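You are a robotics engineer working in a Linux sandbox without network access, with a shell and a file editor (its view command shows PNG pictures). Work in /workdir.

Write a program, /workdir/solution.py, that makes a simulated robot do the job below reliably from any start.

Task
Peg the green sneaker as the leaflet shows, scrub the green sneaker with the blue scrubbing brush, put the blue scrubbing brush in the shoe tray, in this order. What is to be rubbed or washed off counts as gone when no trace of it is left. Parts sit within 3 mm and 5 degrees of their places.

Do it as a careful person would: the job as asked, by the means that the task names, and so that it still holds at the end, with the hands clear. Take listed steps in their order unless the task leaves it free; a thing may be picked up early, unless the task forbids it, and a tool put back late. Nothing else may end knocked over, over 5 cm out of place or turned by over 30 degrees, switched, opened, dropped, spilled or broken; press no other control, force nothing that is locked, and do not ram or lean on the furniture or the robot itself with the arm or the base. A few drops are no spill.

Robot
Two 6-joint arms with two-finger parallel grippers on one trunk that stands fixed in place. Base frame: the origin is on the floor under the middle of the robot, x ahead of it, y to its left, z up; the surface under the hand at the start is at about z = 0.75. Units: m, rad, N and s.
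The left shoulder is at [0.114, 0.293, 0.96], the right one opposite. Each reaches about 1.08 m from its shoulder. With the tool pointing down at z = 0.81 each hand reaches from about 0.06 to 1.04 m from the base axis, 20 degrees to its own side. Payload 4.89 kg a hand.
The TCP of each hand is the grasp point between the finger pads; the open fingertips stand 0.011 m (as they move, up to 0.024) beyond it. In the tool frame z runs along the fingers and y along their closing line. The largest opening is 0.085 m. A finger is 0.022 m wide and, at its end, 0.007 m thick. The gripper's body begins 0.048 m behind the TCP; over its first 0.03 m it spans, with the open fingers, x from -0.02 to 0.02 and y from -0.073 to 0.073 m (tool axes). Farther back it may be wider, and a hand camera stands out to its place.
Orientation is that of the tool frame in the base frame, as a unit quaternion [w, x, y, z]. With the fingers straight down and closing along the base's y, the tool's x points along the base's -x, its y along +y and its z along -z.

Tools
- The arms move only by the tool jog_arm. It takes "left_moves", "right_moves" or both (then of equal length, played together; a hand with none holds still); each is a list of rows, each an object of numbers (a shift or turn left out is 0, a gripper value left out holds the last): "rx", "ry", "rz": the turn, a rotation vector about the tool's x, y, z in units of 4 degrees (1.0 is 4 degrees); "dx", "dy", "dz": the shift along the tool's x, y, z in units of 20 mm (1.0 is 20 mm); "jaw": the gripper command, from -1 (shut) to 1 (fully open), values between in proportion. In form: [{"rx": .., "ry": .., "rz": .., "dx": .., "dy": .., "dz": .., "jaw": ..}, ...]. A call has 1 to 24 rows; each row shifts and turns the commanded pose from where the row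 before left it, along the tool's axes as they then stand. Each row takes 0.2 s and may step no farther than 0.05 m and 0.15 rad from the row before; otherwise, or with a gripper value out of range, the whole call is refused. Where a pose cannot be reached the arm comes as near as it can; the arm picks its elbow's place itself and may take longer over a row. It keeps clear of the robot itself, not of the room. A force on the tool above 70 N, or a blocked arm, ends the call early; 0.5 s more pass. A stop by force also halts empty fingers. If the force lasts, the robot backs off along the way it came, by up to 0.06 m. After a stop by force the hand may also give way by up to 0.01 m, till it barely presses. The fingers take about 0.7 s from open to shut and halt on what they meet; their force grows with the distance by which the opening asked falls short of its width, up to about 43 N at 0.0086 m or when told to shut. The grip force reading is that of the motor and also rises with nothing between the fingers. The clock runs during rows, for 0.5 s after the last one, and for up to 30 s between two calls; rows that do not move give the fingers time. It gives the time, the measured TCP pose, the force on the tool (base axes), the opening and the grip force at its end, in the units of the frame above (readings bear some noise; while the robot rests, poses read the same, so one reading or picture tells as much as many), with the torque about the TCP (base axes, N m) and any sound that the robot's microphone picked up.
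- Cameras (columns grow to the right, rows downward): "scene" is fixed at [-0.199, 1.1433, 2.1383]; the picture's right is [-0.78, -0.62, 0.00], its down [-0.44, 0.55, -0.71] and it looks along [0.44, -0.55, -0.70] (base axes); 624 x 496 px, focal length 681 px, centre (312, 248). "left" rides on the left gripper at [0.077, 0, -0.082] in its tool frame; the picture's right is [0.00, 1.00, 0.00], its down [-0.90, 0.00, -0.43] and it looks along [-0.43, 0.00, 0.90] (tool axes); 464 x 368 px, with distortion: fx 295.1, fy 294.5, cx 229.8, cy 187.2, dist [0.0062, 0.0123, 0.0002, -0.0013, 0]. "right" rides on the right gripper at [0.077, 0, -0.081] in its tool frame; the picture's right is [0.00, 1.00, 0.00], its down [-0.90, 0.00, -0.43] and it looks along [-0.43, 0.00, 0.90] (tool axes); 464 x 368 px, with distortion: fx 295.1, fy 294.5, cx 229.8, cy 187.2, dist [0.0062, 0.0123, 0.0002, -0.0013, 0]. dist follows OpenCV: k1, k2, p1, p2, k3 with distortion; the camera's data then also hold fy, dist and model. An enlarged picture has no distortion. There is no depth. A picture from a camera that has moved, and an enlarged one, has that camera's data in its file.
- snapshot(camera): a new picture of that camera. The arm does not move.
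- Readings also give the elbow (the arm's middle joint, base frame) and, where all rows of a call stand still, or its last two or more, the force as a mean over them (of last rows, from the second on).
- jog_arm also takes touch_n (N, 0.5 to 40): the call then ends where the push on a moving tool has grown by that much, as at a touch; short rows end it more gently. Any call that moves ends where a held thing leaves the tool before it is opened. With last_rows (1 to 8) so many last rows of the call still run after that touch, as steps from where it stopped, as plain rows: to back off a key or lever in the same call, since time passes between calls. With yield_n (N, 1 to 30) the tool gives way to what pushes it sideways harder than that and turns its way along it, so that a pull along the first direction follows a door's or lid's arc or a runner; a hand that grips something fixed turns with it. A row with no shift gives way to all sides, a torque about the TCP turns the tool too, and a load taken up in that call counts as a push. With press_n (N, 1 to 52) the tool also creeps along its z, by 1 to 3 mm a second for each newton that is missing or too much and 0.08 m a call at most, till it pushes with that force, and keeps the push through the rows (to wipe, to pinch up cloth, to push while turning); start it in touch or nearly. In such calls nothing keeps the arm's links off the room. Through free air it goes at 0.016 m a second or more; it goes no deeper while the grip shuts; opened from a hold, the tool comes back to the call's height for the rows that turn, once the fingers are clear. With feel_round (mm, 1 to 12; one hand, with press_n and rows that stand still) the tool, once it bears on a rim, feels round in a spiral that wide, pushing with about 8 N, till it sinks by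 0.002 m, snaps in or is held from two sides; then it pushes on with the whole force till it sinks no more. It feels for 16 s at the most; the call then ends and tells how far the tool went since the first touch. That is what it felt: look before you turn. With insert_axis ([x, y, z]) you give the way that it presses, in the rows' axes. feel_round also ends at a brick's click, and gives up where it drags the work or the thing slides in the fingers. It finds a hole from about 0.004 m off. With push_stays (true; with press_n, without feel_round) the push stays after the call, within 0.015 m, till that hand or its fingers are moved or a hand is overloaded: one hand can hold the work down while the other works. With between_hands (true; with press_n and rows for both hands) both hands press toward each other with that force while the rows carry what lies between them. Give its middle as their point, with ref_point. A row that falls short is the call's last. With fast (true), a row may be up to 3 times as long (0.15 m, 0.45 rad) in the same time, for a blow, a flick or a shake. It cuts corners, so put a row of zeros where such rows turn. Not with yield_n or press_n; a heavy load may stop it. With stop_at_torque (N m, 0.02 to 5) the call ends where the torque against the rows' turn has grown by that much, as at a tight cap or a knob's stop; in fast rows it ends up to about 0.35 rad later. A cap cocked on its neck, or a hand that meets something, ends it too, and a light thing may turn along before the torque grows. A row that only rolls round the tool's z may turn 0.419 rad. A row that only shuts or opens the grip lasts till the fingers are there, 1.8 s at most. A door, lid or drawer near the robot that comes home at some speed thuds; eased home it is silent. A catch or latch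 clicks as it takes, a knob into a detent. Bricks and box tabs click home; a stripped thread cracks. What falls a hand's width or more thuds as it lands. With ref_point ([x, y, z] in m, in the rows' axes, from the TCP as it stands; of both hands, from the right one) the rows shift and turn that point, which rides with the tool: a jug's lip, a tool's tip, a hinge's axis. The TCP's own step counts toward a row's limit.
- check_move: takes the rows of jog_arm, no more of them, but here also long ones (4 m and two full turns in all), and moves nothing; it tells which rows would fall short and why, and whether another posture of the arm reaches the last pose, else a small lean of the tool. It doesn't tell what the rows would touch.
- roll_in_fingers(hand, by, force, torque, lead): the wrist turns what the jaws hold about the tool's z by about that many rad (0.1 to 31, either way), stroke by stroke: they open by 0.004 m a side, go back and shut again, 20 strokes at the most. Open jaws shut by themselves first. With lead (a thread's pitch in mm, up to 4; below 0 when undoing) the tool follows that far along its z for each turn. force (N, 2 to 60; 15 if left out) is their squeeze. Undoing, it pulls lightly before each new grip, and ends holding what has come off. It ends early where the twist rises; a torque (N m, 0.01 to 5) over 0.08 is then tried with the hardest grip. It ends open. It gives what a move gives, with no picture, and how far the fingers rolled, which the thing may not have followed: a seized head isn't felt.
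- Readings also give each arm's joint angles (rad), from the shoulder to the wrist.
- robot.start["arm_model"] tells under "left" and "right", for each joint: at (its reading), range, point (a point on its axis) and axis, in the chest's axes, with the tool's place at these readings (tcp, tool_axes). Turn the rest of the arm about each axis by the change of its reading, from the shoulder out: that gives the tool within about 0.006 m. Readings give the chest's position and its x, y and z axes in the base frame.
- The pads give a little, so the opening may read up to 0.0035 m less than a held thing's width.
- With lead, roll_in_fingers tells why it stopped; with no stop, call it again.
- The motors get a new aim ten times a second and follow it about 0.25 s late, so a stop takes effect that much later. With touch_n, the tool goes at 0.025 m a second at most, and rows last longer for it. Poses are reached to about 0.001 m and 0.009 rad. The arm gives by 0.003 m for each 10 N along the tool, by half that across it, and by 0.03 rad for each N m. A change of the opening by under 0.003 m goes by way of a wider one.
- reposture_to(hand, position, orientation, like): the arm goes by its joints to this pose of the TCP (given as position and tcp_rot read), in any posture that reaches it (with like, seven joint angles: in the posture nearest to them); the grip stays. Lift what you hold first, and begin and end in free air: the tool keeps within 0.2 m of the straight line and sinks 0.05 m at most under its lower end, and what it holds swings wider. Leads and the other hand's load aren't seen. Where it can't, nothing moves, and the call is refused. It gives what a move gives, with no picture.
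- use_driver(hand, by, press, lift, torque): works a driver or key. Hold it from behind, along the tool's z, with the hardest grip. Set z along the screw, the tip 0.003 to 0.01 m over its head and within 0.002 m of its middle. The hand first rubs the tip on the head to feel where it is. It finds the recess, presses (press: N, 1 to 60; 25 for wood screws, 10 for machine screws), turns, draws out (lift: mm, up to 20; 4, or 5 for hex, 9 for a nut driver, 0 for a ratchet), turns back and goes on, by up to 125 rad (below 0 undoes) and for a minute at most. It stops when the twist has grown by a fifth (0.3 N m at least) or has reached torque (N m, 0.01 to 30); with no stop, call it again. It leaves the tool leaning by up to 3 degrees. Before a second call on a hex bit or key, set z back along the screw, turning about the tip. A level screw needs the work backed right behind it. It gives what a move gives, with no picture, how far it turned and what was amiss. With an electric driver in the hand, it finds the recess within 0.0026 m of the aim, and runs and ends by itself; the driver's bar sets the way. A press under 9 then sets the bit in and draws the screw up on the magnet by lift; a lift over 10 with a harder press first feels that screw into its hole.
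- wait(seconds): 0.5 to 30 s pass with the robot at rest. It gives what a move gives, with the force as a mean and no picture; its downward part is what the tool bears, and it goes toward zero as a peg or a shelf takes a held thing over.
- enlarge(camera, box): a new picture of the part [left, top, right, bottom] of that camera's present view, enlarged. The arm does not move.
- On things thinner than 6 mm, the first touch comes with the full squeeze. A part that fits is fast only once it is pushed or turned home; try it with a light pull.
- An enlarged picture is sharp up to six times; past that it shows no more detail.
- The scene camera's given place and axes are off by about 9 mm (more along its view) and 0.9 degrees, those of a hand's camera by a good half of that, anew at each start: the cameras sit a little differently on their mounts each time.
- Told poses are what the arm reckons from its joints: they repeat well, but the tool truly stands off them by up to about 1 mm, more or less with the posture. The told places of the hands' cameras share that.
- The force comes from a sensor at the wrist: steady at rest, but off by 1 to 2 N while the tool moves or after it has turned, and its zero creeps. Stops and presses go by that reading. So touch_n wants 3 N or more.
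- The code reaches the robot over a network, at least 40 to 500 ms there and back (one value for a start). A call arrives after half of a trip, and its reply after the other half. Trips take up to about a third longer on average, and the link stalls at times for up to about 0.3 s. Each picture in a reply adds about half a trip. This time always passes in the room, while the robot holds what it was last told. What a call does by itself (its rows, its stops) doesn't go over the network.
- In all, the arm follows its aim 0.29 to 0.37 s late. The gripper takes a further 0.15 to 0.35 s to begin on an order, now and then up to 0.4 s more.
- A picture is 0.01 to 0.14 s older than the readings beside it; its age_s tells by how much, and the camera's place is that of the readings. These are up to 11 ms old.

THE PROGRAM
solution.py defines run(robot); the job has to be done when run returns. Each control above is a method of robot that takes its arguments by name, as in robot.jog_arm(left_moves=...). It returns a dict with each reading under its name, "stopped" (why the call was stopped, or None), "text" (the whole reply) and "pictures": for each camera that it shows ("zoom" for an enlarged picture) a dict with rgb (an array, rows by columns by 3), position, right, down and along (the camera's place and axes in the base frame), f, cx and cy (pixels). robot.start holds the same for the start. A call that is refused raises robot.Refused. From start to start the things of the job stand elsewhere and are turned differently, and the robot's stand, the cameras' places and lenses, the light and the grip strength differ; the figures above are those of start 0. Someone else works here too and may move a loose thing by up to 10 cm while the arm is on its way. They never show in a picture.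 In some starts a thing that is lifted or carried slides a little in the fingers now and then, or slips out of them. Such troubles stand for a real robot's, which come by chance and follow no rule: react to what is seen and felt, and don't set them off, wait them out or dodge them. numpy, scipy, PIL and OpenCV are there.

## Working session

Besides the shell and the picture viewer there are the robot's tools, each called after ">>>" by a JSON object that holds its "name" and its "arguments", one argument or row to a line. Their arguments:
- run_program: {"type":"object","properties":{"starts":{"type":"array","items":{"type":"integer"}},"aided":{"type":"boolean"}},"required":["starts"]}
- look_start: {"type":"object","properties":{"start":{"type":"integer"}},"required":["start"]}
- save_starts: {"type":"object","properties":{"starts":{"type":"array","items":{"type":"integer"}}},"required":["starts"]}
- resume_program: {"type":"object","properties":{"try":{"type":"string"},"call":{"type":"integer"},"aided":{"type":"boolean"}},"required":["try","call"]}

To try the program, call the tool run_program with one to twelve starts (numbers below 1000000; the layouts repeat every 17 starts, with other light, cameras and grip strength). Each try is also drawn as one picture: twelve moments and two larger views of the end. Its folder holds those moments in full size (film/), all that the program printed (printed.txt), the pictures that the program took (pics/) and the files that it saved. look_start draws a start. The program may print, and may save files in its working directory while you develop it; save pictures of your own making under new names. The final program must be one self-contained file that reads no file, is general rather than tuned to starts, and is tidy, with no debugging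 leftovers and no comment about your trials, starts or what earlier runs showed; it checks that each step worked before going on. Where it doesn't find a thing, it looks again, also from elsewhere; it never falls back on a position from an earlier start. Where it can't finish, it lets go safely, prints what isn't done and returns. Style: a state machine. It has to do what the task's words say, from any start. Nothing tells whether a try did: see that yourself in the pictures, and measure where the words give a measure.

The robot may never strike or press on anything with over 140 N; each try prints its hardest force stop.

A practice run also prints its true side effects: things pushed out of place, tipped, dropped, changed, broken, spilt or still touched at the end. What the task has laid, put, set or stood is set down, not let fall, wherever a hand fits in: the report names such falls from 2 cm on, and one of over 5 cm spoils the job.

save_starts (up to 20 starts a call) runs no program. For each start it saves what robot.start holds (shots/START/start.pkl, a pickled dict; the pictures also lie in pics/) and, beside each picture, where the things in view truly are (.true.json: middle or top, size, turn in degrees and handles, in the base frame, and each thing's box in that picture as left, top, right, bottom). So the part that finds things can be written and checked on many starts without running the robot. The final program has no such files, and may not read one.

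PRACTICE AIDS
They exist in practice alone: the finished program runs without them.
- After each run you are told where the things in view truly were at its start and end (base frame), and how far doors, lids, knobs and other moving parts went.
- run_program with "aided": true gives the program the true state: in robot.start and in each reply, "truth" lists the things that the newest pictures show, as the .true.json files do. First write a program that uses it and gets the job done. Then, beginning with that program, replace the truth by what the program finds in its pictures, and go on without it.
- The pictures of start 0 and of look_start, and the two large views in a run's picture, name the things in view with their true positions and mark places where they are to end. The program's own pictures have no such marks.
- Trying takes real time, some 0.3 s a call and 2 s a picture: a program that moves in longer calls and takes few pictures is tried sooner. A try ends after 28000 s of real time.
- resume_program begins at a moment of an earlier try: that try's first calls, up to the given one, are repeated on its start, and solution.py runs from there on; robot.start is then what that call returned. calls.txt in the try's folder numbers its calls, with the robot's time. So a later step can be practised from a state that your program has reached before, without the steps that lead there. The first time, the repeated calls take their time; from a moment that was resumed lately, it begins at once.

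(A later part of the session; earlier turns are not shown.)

View /tmp/m.png

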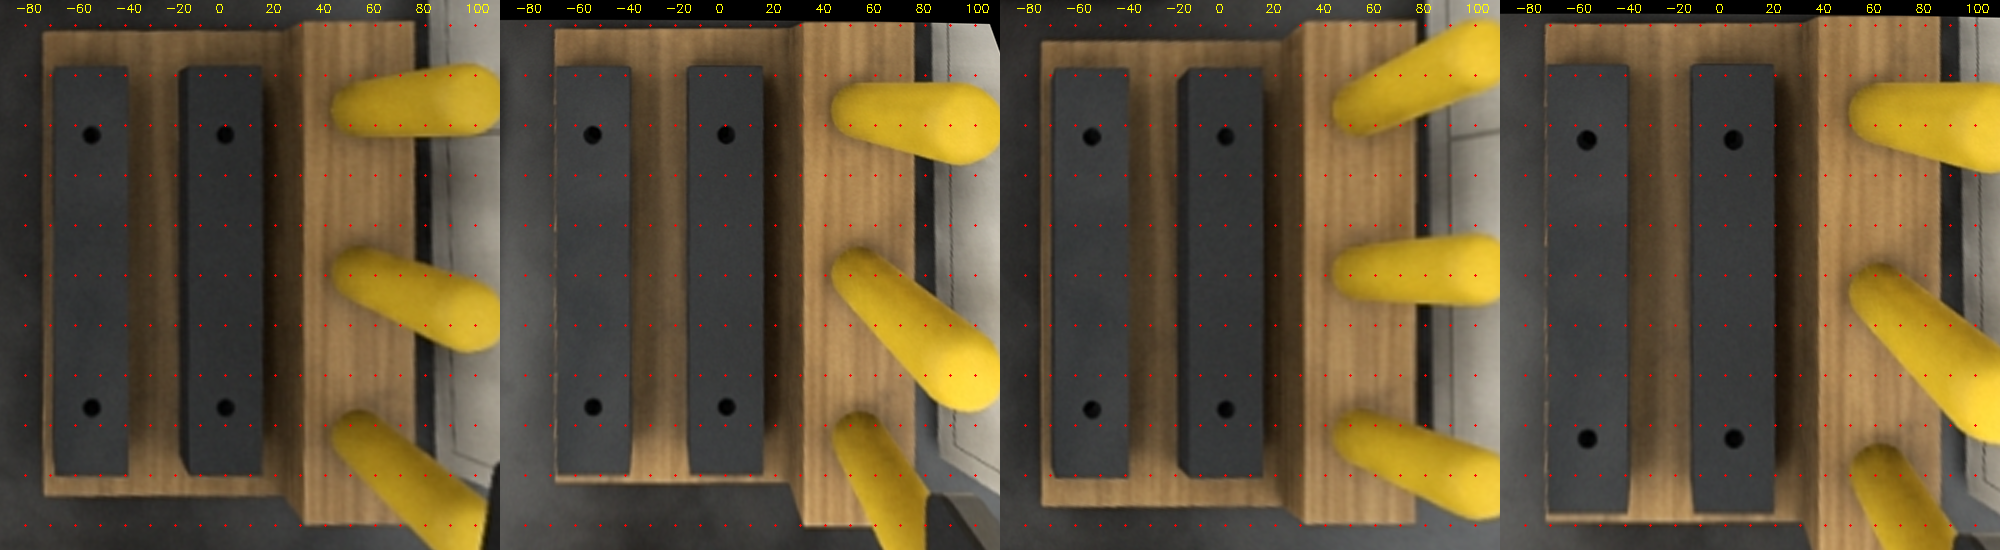

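View /tmp/m2.png

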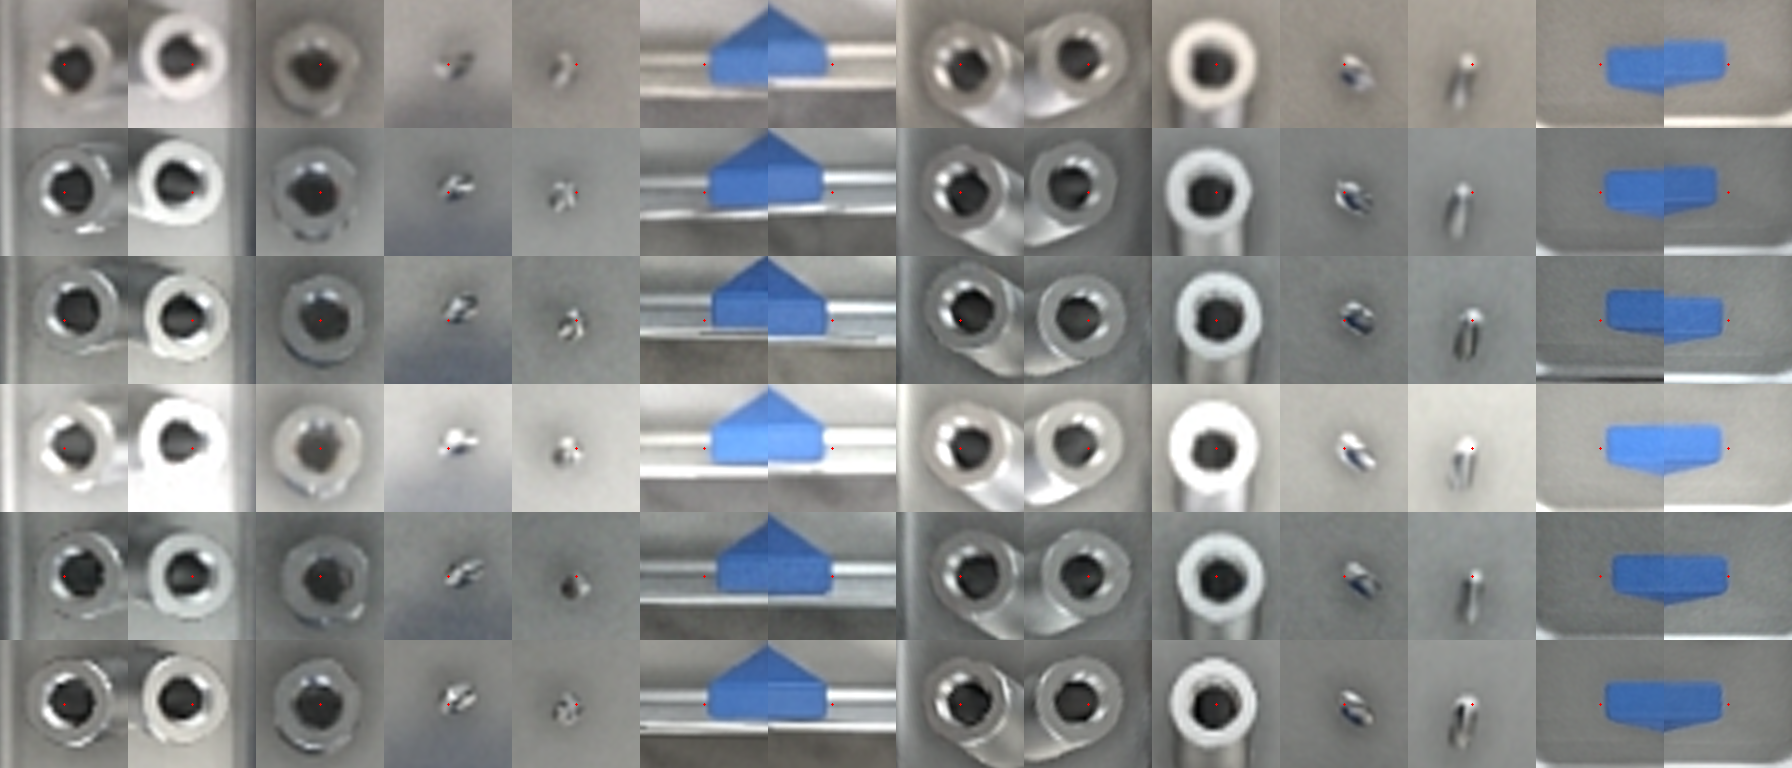

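```bash
cd /workdir; ls; ls dev dev/p runs | head -120; cat dev/xlib.py
```

```text
dev
pics
runs
shots
solution.py
start0
dev:
ba.py
cal.pkl
cloud.npy
data.py
e1.py
geo.py
kin.py
leafrect.png
mont.py
p
shoe2.npz
shoe_h.npz
t1.py
t10.py
t11.py
t12.py
t13.py
t14.py
t2.py
t3.py
t4.py
t5.py
t6.py
t7.py
t8.py
t9.py
xlib.py

dev/p:
survey.py

runs:
002_start1
003_start0
004_start0
005_start0
006_start0
007_start0
008_start0
009_start0
010_start0
011_start0
012_start18
012_start19
012_start20
012_start21
012_start22
012_start23
012_start24
012_start26
012_start28
012_start29
012_start32
012_start33
013_start0
014_start0
015_start0
016_start0
import numpy as np, cv2, pickle, json
from scipy.spatial.transform import Rotation as Rot

def qmat(q): return Rot.from_quat([q[1],q[2],q[3],q[0]]).as_matrix()
def down(yaw=0., pitch=0.):
    R0=np.diag([-1.,1.,-1.])
    return Rot.from_euler('z',yaw,degrees=True).as_matrix()@Rot.from_euler('y',-pitch,degrees=True).as_matrix()@R0

class X:
    def __init__(s,robot):
        s.r=robot; s.last=robot.start; s.n=0
    def pose(s,h):
        return np.array(s.last[h+'_position']), qmat(s.last[h+'_tcp_rot'])
    def rows(s,p0,R0,p,R,step=0.045,ang=0.14,jaw=None):
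        rv=Rot.from_matrix(R0.T@R).as_rotvec()
        n=max(1,int(np.ceil(max(np.linalg.norm(p-p0)/step,np.linalg.norm(rv)/ang))))
        out=[]
        for i in range(n):
            Ri=R0@Rot.from_rotvec(rv*i/n).as_matrix()
            d=Ri.T@(p-p0)/n/0.02; r=np.degrees(rv/n)/4
            row=dict(dx=float(d[0]),dy=float(d[1]),dz=float(d[2]),rx=float(r[0]),ry=float(r[1]),rz=float(r[2]))
            if jaw is not None: row['jaw']=jaw
            out.append(row)
        return out
    def jog(s,h,rows,**kw):
        for i in range(0,len(rows),24):
            s.last=s.r.jog_arm(**{h+'_moves':rows[i:i+24]},**kw)
            if s.last['stopped']: print('STOP',s.last['stopped']); break
        return s.last
    def go(s,h,p,R=None,step=0.045,ang=0.14,jaw=None,**kw):
        p0,R0=s.pose(h); p=np.array(p,float)
        if R is None: R=R0
        s.jog(h,s.rows(p0,R0,p,R,step,ang,jaw),**kw)
        p1,R1=s.pose(h)
        print('go',h,p.round(4),'err',((p1-p)*1000).round(1),np.degrees(Rot.from_matrix(R1@R.T).as_rotvec()).round(2),'F',s.last[h+'_contact_force'],'M',s.last[h+'_moment'],'gap',s.last[h+'_finger_gap'],s.last[h+'_grip_force'],'t',s.last['t'],list(s.last.get('pictures',{})))
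        return s.last
    def save(s,name,pic):
        cv2.imwrite(name+'.png',pic['rgb'][...,::-1])
        d=dict(pic); d['reading']={k:v for k,v in s.last.items() if k not in('pictures',)}
        pickle.dump(d,open(name+'.pkl','wb'))
    def snap(s,cam,name):
        r=s.r.snapshot(camera=cam); s.save(name,r['pictures'][cam]); return r['pictures'][cam]
    def zoom(s,cam,box,name):
        r=s.r.enlarge(camera=cam,box=[int(b) for b in box]); s.save(name,r['pictures']['zoom']); return r['pictures']['zoom']
def truth(r):
    T={}
    t=r.get('truth')
    if isinstance(t,dict): t=t.get('things',t)
    for x in t: T.setdefault(x['name'],[]).append(x)
    return T
def proj(pic,P):
    d=np.array(P,float)-pic['position']; z=d@pic['along']
    return np.stack([pic['cx']+pic['f']*(d@pic['right'])/z, pic['cy']+pic.get('fy',pic['f'])*(d@pic['down'])/z],-1)
def boxat(pic,P,w,h=None):
    u,v=proj(pic,P); h=h or w*368/464
    H,W=pic['rgb'].shape[:2]
    u=np.clip(u,w/2,W-w/2); v=np.clip(v,h/2,H-h/2)
    return [u-w/2,v-h/2,u+w/2,v+h/2]
CAMP=np.array([0.077,0,-0.082]); CAMA=np.array([-0.43,0,0.9028])
def look_pose(target,dist,yaw,tilt,roll=0.):
    """tilt: camera axis off the vertical, forward positive"""
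    R=down(yaw,tilt-25.5)
    if roll: R=Rot.from_rotvec(np.radians(roll)*np.array([np.cos(np.radians(yaw)),np.sin(np.radians(yaw)),0])).as_matrix()@R
    return np.array(target)-dist*R@CAMA-R@CAMP,R
def jawv(w): return float(np.clip(w/0.085*2-1,-1,1))
def grip(x,h,w):
    r=x.jog(h,[dict(jaw=jawv(w))]); print('grip',w,'gap',r[h+'_finger_gap'],r[h+'_grip_force'],'F',r[h+'_contact_force'],r[h+'_moment'],r['t']); return r
def tr(x,name):
    try: print('  TRUTH',[(t['centre'],t['yaw'],t['tilt']) for t in truth(x.last).get(name,[])])
    except Exception as e: print('no truth',e)
def look(x,cam,name,thing=None):
    r=x.r.snapshot(camera=cam); x.save(name,r['pictures'][cam])
    if thing and 'truth' in r: print('  TRUTH',[(t.get('centre'),t.get('yaw'),t.get('tilt')) for t in truth(r).get(thing,[])])
    return r['pictures'][cam]
def rest(x,h):
    r=x.last=x.r.wait(seconds=0.5); print('rest',r[h+'_position'],'F',r[h+'_contact_force'],'M',r[h+'_moment'],'gap',r[h+'_finger_gap'],r[h+'_grip_force']); return r
def rx(a): return Rot.from_euler('x',a,degrees=True).as_matrix()
def ry(a): return Rot.from_euler('y',a,degrees=True).as_matrix()
def rz(a): return Rot.from_euler('z',a,degrees=True).as_matrix()
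```

```bash
cd /workdir/dev; cat ba.py; echo ------; cat geo.py; echo ------; cat data.py; echo -----; cat kin.py; echo -----; cat p/survey.py
```

```text
import numpy as np, cv2, pickle, sys, glob, itertools, time
from scipy.spatial.transform import Rotation as Rot
from scipy.optimize import least_squares
from xlib import qmat
np.set_printoptions(precision=4,suppress=True,linewidth=160)
def load(f): return pickle.load(open(f,'rb'))
def Kof(p): return np.array([[p['f'],0,p['cx']],[0,p.get('fy',p['f']),p['cy']],[0,0,1]])
def Rof(p):
    u,s,vt=np.linalg.svd(np.array([p['right'],p['down'],p['along']]).T); return u@vt
def feats(p):
    g=cv2.cvtColor(p['rgb'],cv2.COLOR_RGB2GRAY)
    g=cv2.createCLAHE(2.0,(4,4)).apply(g)
    m=np.full(g.shape,255,np.uint8); m[235:,:135]=0; m[235:,330:]=0
    k,d=cv2.SIFT_create(contrastThreshold=0.015,enable_precise_upscale=True).detectAndCompute(g,m)
    uv=np.array([a.pt for a in k]); d=np.sqrt(d/d.sum(1,keepdims=True))
    n=cv2.undistortPoints((uv+OFF).reshape(-1,1,2),Kof(p),np.array(p['dist'])).reshape(-1,2)
    return np.c_[n,np.ones(len(n))],d
OFF=0.5
def pairs(P):
    F=[feats(p) for p in P]; out=[]
    for i,j in itertools.combinations(range(len(P)),2):
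        if np.linalg.norm(P[i]['position']-P[j]['position'])<0.02: continue
        S=F[i][1]@F[j][1].T; b=S.argmax(1); s=np.sort(S,1)[:,-2:]; D=np.sqrt(np.maximum(2-2*s,0))
        ok=(D[:,1]<0.8*D[:,0])&(S.argmax(0)[b]==np.arange(len(b)))
        for a in np.where(ok)[0]: out.append(np.r_[i,j,F[i][0][a],F[j][0][b[a]]])
    return np.array(out)
def resid(x,M,C,R):
    dR=Rot.from_rotvec(x[3:6]).as_matrix(); C2=C+R@x[:3]; R2=R@dR
    i=M[:,0].astype(int); j=M[:,1].astype(int)
    a=M[:,2:5].copy(); b=M[:,5:8].copy()
    if len(x)>6:
        for v in (a,b): v[:,:2]=v[:,:2]*(1+x[6])+(x[7:9] if len(x)>7 else 0)
    a=np.einsum('nij,nj->ni',R2[i],a); b=np.einsum('nij,nj->ni',R2[j],b)
    a/=np.linalg.norm(a,axis=1)[:,None]; b/=np.linalg.norm(b,axis=1)[:,None]
    t=C2[j]-C2[i]; n=np.cross(a,b)
    e=(t*n).sum(1)/np.sqrt((np.cross(t,a)**2).sum(1)+(np.cross(t,b)**2).sum(1))
    nn=(n*n).sum(1)+1e-12; s=(np.cross(t,b)*n).sum(1)/nn; u=(np.cross(t,a)*n).sum(1)/nn
    return e*295,s,u
def calib(P,n=6,M=None):
    if M is None: M=pairs(P)
    C=np.array([p['position'] for p in P]); R=np.array([Rof(p) for p in P]); x=np.zeros(n)
    for th,sc in ((15,3),(4,1),(1.5,0.4)):
        e,s,u=resid(x,M,C,R); ok=(abs(e)<th)&(s>0.15)&(u>0.15)&(s<0.6)
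        x=least_squares(lambda x:np.r_[resid(x,M[ok],C,R)[0],x[:3]/0.02,x[3:]/0.03],x,loss='cauchy',f_scale=sc).x
    e=resid(x,M[ok],C,R)[0]
    return x,ok.sum(),np.median(abs(e))
if __name__=='__main__':
    d='/workdir/runs/005_start0/'
    P=[load(f) for f in sorted(glob.glob(d+'s??.pkl'))]+[load(f) for f in sorted(glob.glob(d+'c0?.pkl'))]
    for p in P[:3]:
        r=p['reading']; Rt=qmat(r['left_tcp_rot']); print(Rt.T@(p['position']-r['left_position']),Rot.from_matrix(Rt.T@Rof(p)).as_rotvec(),p['age_s'])
    t=time.time(); M=pairs(P); print(time.time()-t)
    for n in (6,7,9): print(calib(P,n,M))
    for sub in ([0,2,6,8,12,14],[1,3,7,9,13,15],[0,1,2,4,5,6,12],[1,7,13,3,11],range(17,24)):
        print(list(sub),calib([P[i] for i in sub]))
------
from ba import *
class Cam:
    def __init__(s,p,x):
        R=Rof(p); s.C=p['position']+R@x[:3]; s.R=R@Rot.from_rotvec(x[3:6]).as_matrix(); s.K=Kof(p)-np.array([[0,0,.5],[0,0,.5],[0,0,0]]); s.d=np.array(p.get('dist',[0]*5),float); s.rgb=p['rgb']
    def proj(s,P):
        q=(np.asarray(P,float)-s.C)@s.R; x=q[...,0]/q[...,2]; y=q[...,1]/q[...,2]; r=x*x+y*y; k1,k2,p1,p2,_=s.d
        g=1+k1*r+k2*r*r
        return np.stack([(x*g+2*p1*x*y+p2*(r+2*x*x))*s.K[0,0]+s.K[0,2],(y*g+p1*(r+2*y*y)+2*p2*x*y)*s.K[1,1]+s.K[1,2]],-1)
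    def ray(s,uv):
        n=cv2.undistortPoints(np.array(uv,float).reshape(-1,1,2),s.K,s.d).reshape(-1,2); return np.c_[n,np.ones(len(n))]@s.R.T
    def hit(s,uv,z):
        r=s.ray(uv); return s.C+r*((z-s.C[2])/r[:,2])[:,None]
    def samp(s,P,img=None):
        uv=s.proj(P).astype(np.float32); return cv2.remap(s.rgb if img is None else img,uv[...,0],uv[...,1],cv2.INTER_CUBIC)
def grid(x0,x1,y0,y1,z,res):
    # image: rows = -x, cols = -y
    X,Y=np.meshgrid(np.arange(x1,x0,-res),np.arange(y1,y0,-res),indexing='ij'); return np.stack([X,Y,X*0+z],-1)
def tri(cams,uvs):
    A=np.zeros((3,3)); b=np.zeros(3)
    for c,uv in zip(cams,uvs):
        r=c.ray(uv)[0]; r/=np.linalg.norm(r); Q=np.eye(3)-np.outer(r,r); A+=Q; b+=Q@c.C
    return np.linalg.solve(A,b)
X0=np.array([-0.0003,0.0007,-0.0033,-0.0097,0.0011,-0.0046])
------
import pickle,glob,cv2,numpy as np
def load(d,name='survey.pkl'):
    S=pickle.load(open(d+'/'+name,'rb'))
    for k,p in S.items():
        if isinstance(p,dict) and 'rgb' in p: p['rgb']=cv2.imdecode(p['rgb'],1)
    return S
SUR=sorted(glob.glob('/workdir/runs/012_start*'))
def mont(ims,cols,out='/tmp/m.png',sc=1):
    ims=[cv2.resize(i if i.ndim==3 else cv2.cvtColor(i,cv2.COLOR_GRAY2RGB),None,fx=sc,fy=sc,interpolation=cv2.INTER_CUBIC if sc>1 else cv2.INTER_AREA) for i in ims]
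    h=max(i.shape[0] for i in ims); w=max(i.shape[1] for i in ims); rows=-(-len(ims)//cols)
    M=np.zeros((rows*h,cols*w,3),np.uint8)
    for k,i in enumerate(ims): M[k//cols*h:k//cols*h+i.shape[0],k%cols*w:k%cols*w+i.shape[1]]=i
    cv2.imwrite(out,M[...,::-1])
def things(S,n): return sorted([t for t in S['truth'] if t['name']==n],key=lambda t:t['centre'][0])
def scatter(x,y,c,xr,yr,s=5,step=10):
    im=np.full((int((yr[1]-yr[0])*s),int((xr[1]-xr[0])*s),3),255,np.uint8)
    for g in range(int(np.ceil(xr[0]/step))*step,int(xr[1]),step):
        u=int((g-xr[0])*s); im[:,u]=215
        if g%(2*step)==0: cv2.putText(im,str(g),(u+2,12),0,0.4,(0,0,0))
    for g in range(int(np.ceil(yr[0]/step))*step,int(yr[1]),step):
        v=min(int((yr[1]-g)*s),len(im)-1); im[v]=215; cv2.putText(im,str(g),(2,v-2),0,0.4,(0,0,0))
    col=cv2.applyColorMap((255*(c-c.min())/(np.ptp(c)+1e-9)).astype(np.uint8)[:,None],cv2.COLORMAP_JET)[:,0,::-1]
    for a,b,k in zip(x,y,col): cv2.circle(im,(int((a-xr[0])*s),int((yr[1]-b)*s)),1,tuple(map(int,k)),-1)
    return im
-----
import numpy as np, pickle
from scipy.spatial.transform import Rotation as Rot
from xlib import down
class Arm:
    def __init__(s,start,h):
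        m=start['arm_model'][h]; s.at=np.array(m['at']); s.rng=np.array(m['range']); s.pt=np.array(m['point'])+start['chest position']; s.ax=np.array(m['axis'])
        s.tcp=np.array(m['tcp'])+start['chest position']; s.R=np.array(m['tool_axes']).T; s.J=[0,1,3,4,5,6]
    def fk(s,q):
        R=np.eye(3); t=np.zeros(3); P=[];A=[]
        for j in s.J:
            P.append(R@s.pt[j]+t); A.append(R@s.ax[j])
            Rj=Rot.from_rotvec(s.ax[j]*(q[j]-s.at[j])).as_matrix()
            t=R@(s.pt[j]-Rj@s.pt[j])+t; R=R@Rj
        return R@s.tcp+t,R@s.R,np.array(P),np.array(A)
    def ik(s,p,R,q=None,it=60):
        q=s.at.copy() if q is None else q.copy()
        for i in range(it):
            pp,RR,P,A=s.fk(q); e=np.r_[p-pp,0.3*Rot.from_matrix(R@RR.T).as_rotvec()]
            if np.linalg.norm(e)<1e-4: break
            J=np.r_[np.cross(A,pp-P).T,0.3*A.T]
            dq=J.T@np.linalg.solve(J@J.T+1e-4*np.eye(6),e); dq*=min(1,0.3/np.abs(dq).max())
            q[s.J]+=dq; q=np.clip(q,s.rng[:,0],s.rng[:,1])
        return q,np.linalg.norm(e)
if __name__=='__main__':
    st=pickle.load(open('/workdir/shots/0/start.pkl','rb'))
    np.set_printoptions(precision=2,suppress=True,linewidth=150)
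    L=Arm(st,'left')
    for p in [(0.937,0.005,0.83),(0.937,0.005,0.90),(0.885,0.07,0.77),(0.885,0.07,0.85),(0.937,0.285,0.9),(0.61,-0.2,0.9),(0.63,-0.2,0.98),(0.71,-0.04,0.98)]:
        for pitch in (0,10,20,30):
            az=np.degrees(np.arctan2(p[1]-0.42,p[0]-0.06))
            q,e=L.ik(np.array(p),down(0,pitch)); q2,e2=L.ik(np.array(p),down(az,pitch)); print(p,pitch,q,round(e,4),'| radial',q2[3].round(2),round(e2,4))
-----
import numpy as np, cv2, pickle, time
from scipy.spatial.transform import Rotation as Rot
def rot(axis, deg): return Rot.from_euler(axis, deg, degrees=True).as_matrix()
def down(yaw=0., lean=0.): return rot('z', yaw) @ rot('y', -lean) @ np.diag([-1., 1., -1.])
EYE_AT, EYE_AXIS = np.array([0.077, 0, -0.082]), np.array([-0.43, 0, 0.9028])
def viewpoint(target, dist, yaw=0., tilt=0., roll=0.):
    R = rot('z', yaw) @ rot('x', roll) @ down(0, tilt - 25.5)
    return np.asarray(target) - R @ (dist * EYE_AXIS + EYE_AT), R
def qmat(q): return Rot.from_quat([q[1],q[2],q[3],q[0]]).as_matrix()
def rows(p0,R0,p,R,n):
    rv=Rot.from_matrix(R0.T@R).as_rotvec(); out=[]
    for i in range(n):
        d=(R0@Rot.from_rotvec(rv*i/n).as_matrix()).T@(p-p0)/n/0.02; r=np.degrees(rv/n)/4
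        out.append(dict(zip(('dx','dy','dz','rx','ry','rz'),map(float,np.r_[d,r]))))
    return out
def run(robot):
    t0=time.time(); print('wall',t0)
    S={'r':robot.start}; T={}; store={}
    def note(r):
        t=r.get('truth',[]); t=t.get('things',t) if isinstance(t,dict) else t
        for x in t:
            if 'centre' in x: T[(x['name'],tuple(x['centre']))]=x
        return t
    note(robot.start)
    def get(n): return sorted([t for k,t in T.items() if k[0]==n],key=lambda t:t['centre'][0])
    def go(**goals):
        cur={h:(np.array(S['r'][h+'_position']),qmat(S['r'][h+'_tcp_rot'])) for h in goals}
        n=max(int(max(np.linalg.norm(g[0]-cur[h][0])/0.048,Rot.from_matrix(cur[h][1].T@g[1]).magnitude()/0.145))+1 for h,g in goals.items())
        R={h+'_moves':rows(*cur[h],np.array(g[0]),g[1],n) for h,g in goals.items()}
        for i in range(0,n,24):
            S['r']=robot.jog_arm(**{k:v[i:i+24] for k,v in R.items()})
            if S['r']['stopped']: print('STOP',S['r']['stopped'])
        for h,g in goals.items():
            e=np.linalg.norm(np.array(S['r'][h+'_position'])-g[0])
            if e>0.004: print('short',h,g[0].round(3),round(e,3))
    def snap(h,name,box=None):
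        r=robot.snapshot(camera=h) if box is None else robot.enlarge(camera=h,box=box)
        p=dict(r['pictures'][h if box is None else 'zoom']); p['truth']=note(r); p['reading']={k:v for k,v in r.items() if k not in('pictures','truth','text')}
        p['rgb']=cv2.imencode('.png',p['rgb'])[1]; store[name]=p
    go(right=viewpoint((0.58,-0.42,0.76),0.45,0,10),left=viewpoint((0.70,0.40,0.76),0.50,0,10)); snap('left','o0'); snap('right','b0')
    b=np.array(get('blue scrubbing brush')[0]['centre']); s=np.array(get('green sneaker')[0]['centre']); s[2]=0.84
    L=[(0.30,0,0,0),(0.26,0,35,0),(0.28,-70,25,0),(0.36,-90,-10,0),(0.24,-30,10,-20),(0.30,40,15,20),(0.33,110,25,0),(0.25,60,0,0)]
    Rr=[(0.33,0,0,0),(0.33,0,35,0),(0.33,-70,25,0),(0.40,-20,5,0),(0.33,60,25,0),None,None,None]
    for i,(l,r) in enumerate(zip(L,Rr)):
        g=dict(left=viewpoint(s,*l))
        if r: g['right']=viewpoint(b,*r)
        go(**g); snap('left','s%d'%i)
        if i==0: snap('left','sz',[107,60,357,308])
        if r: snap('right','b%d'%(i+1))
    go(left=viewpoint((0.70,0.08,0.76),0.50,0,10)); snap('left','o1')
    c=np.array(get('scrubbing cradle')[0]['centre']); bars=get('rest bar'); pegs=get('holding peg')
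    for i,l in enumerate([(0.33,0,0),(0.30,0,25),(0.30,-60,15)]):
        go(left=viewpoint(c,*l)); snap('left','c%d'%i)
    m=(np.array(bars[0]['centre'])+bars[-1]['centre'])/2
    go(left=viewpoint(m,0.30,-90,10,10)); snap('left','r0')
    go(left=(m+[0,0,0.14],down(-90))); snap('left','r1')
    go(left=(m+[-0.03,0,0.22],down(-45)));
    p=np.mean([t['centre'] for t in pegs],0)
    go(left=viewpoint(p,0.30,0,30)); snap('left','r2')
    store['truth']=list(T.values()); store['arm_model']=robot.start['arm_model']
    pickle.dump(store,open('survey.pkl','wb')); print('t',S['r']['t'],'wall',time.time())
```

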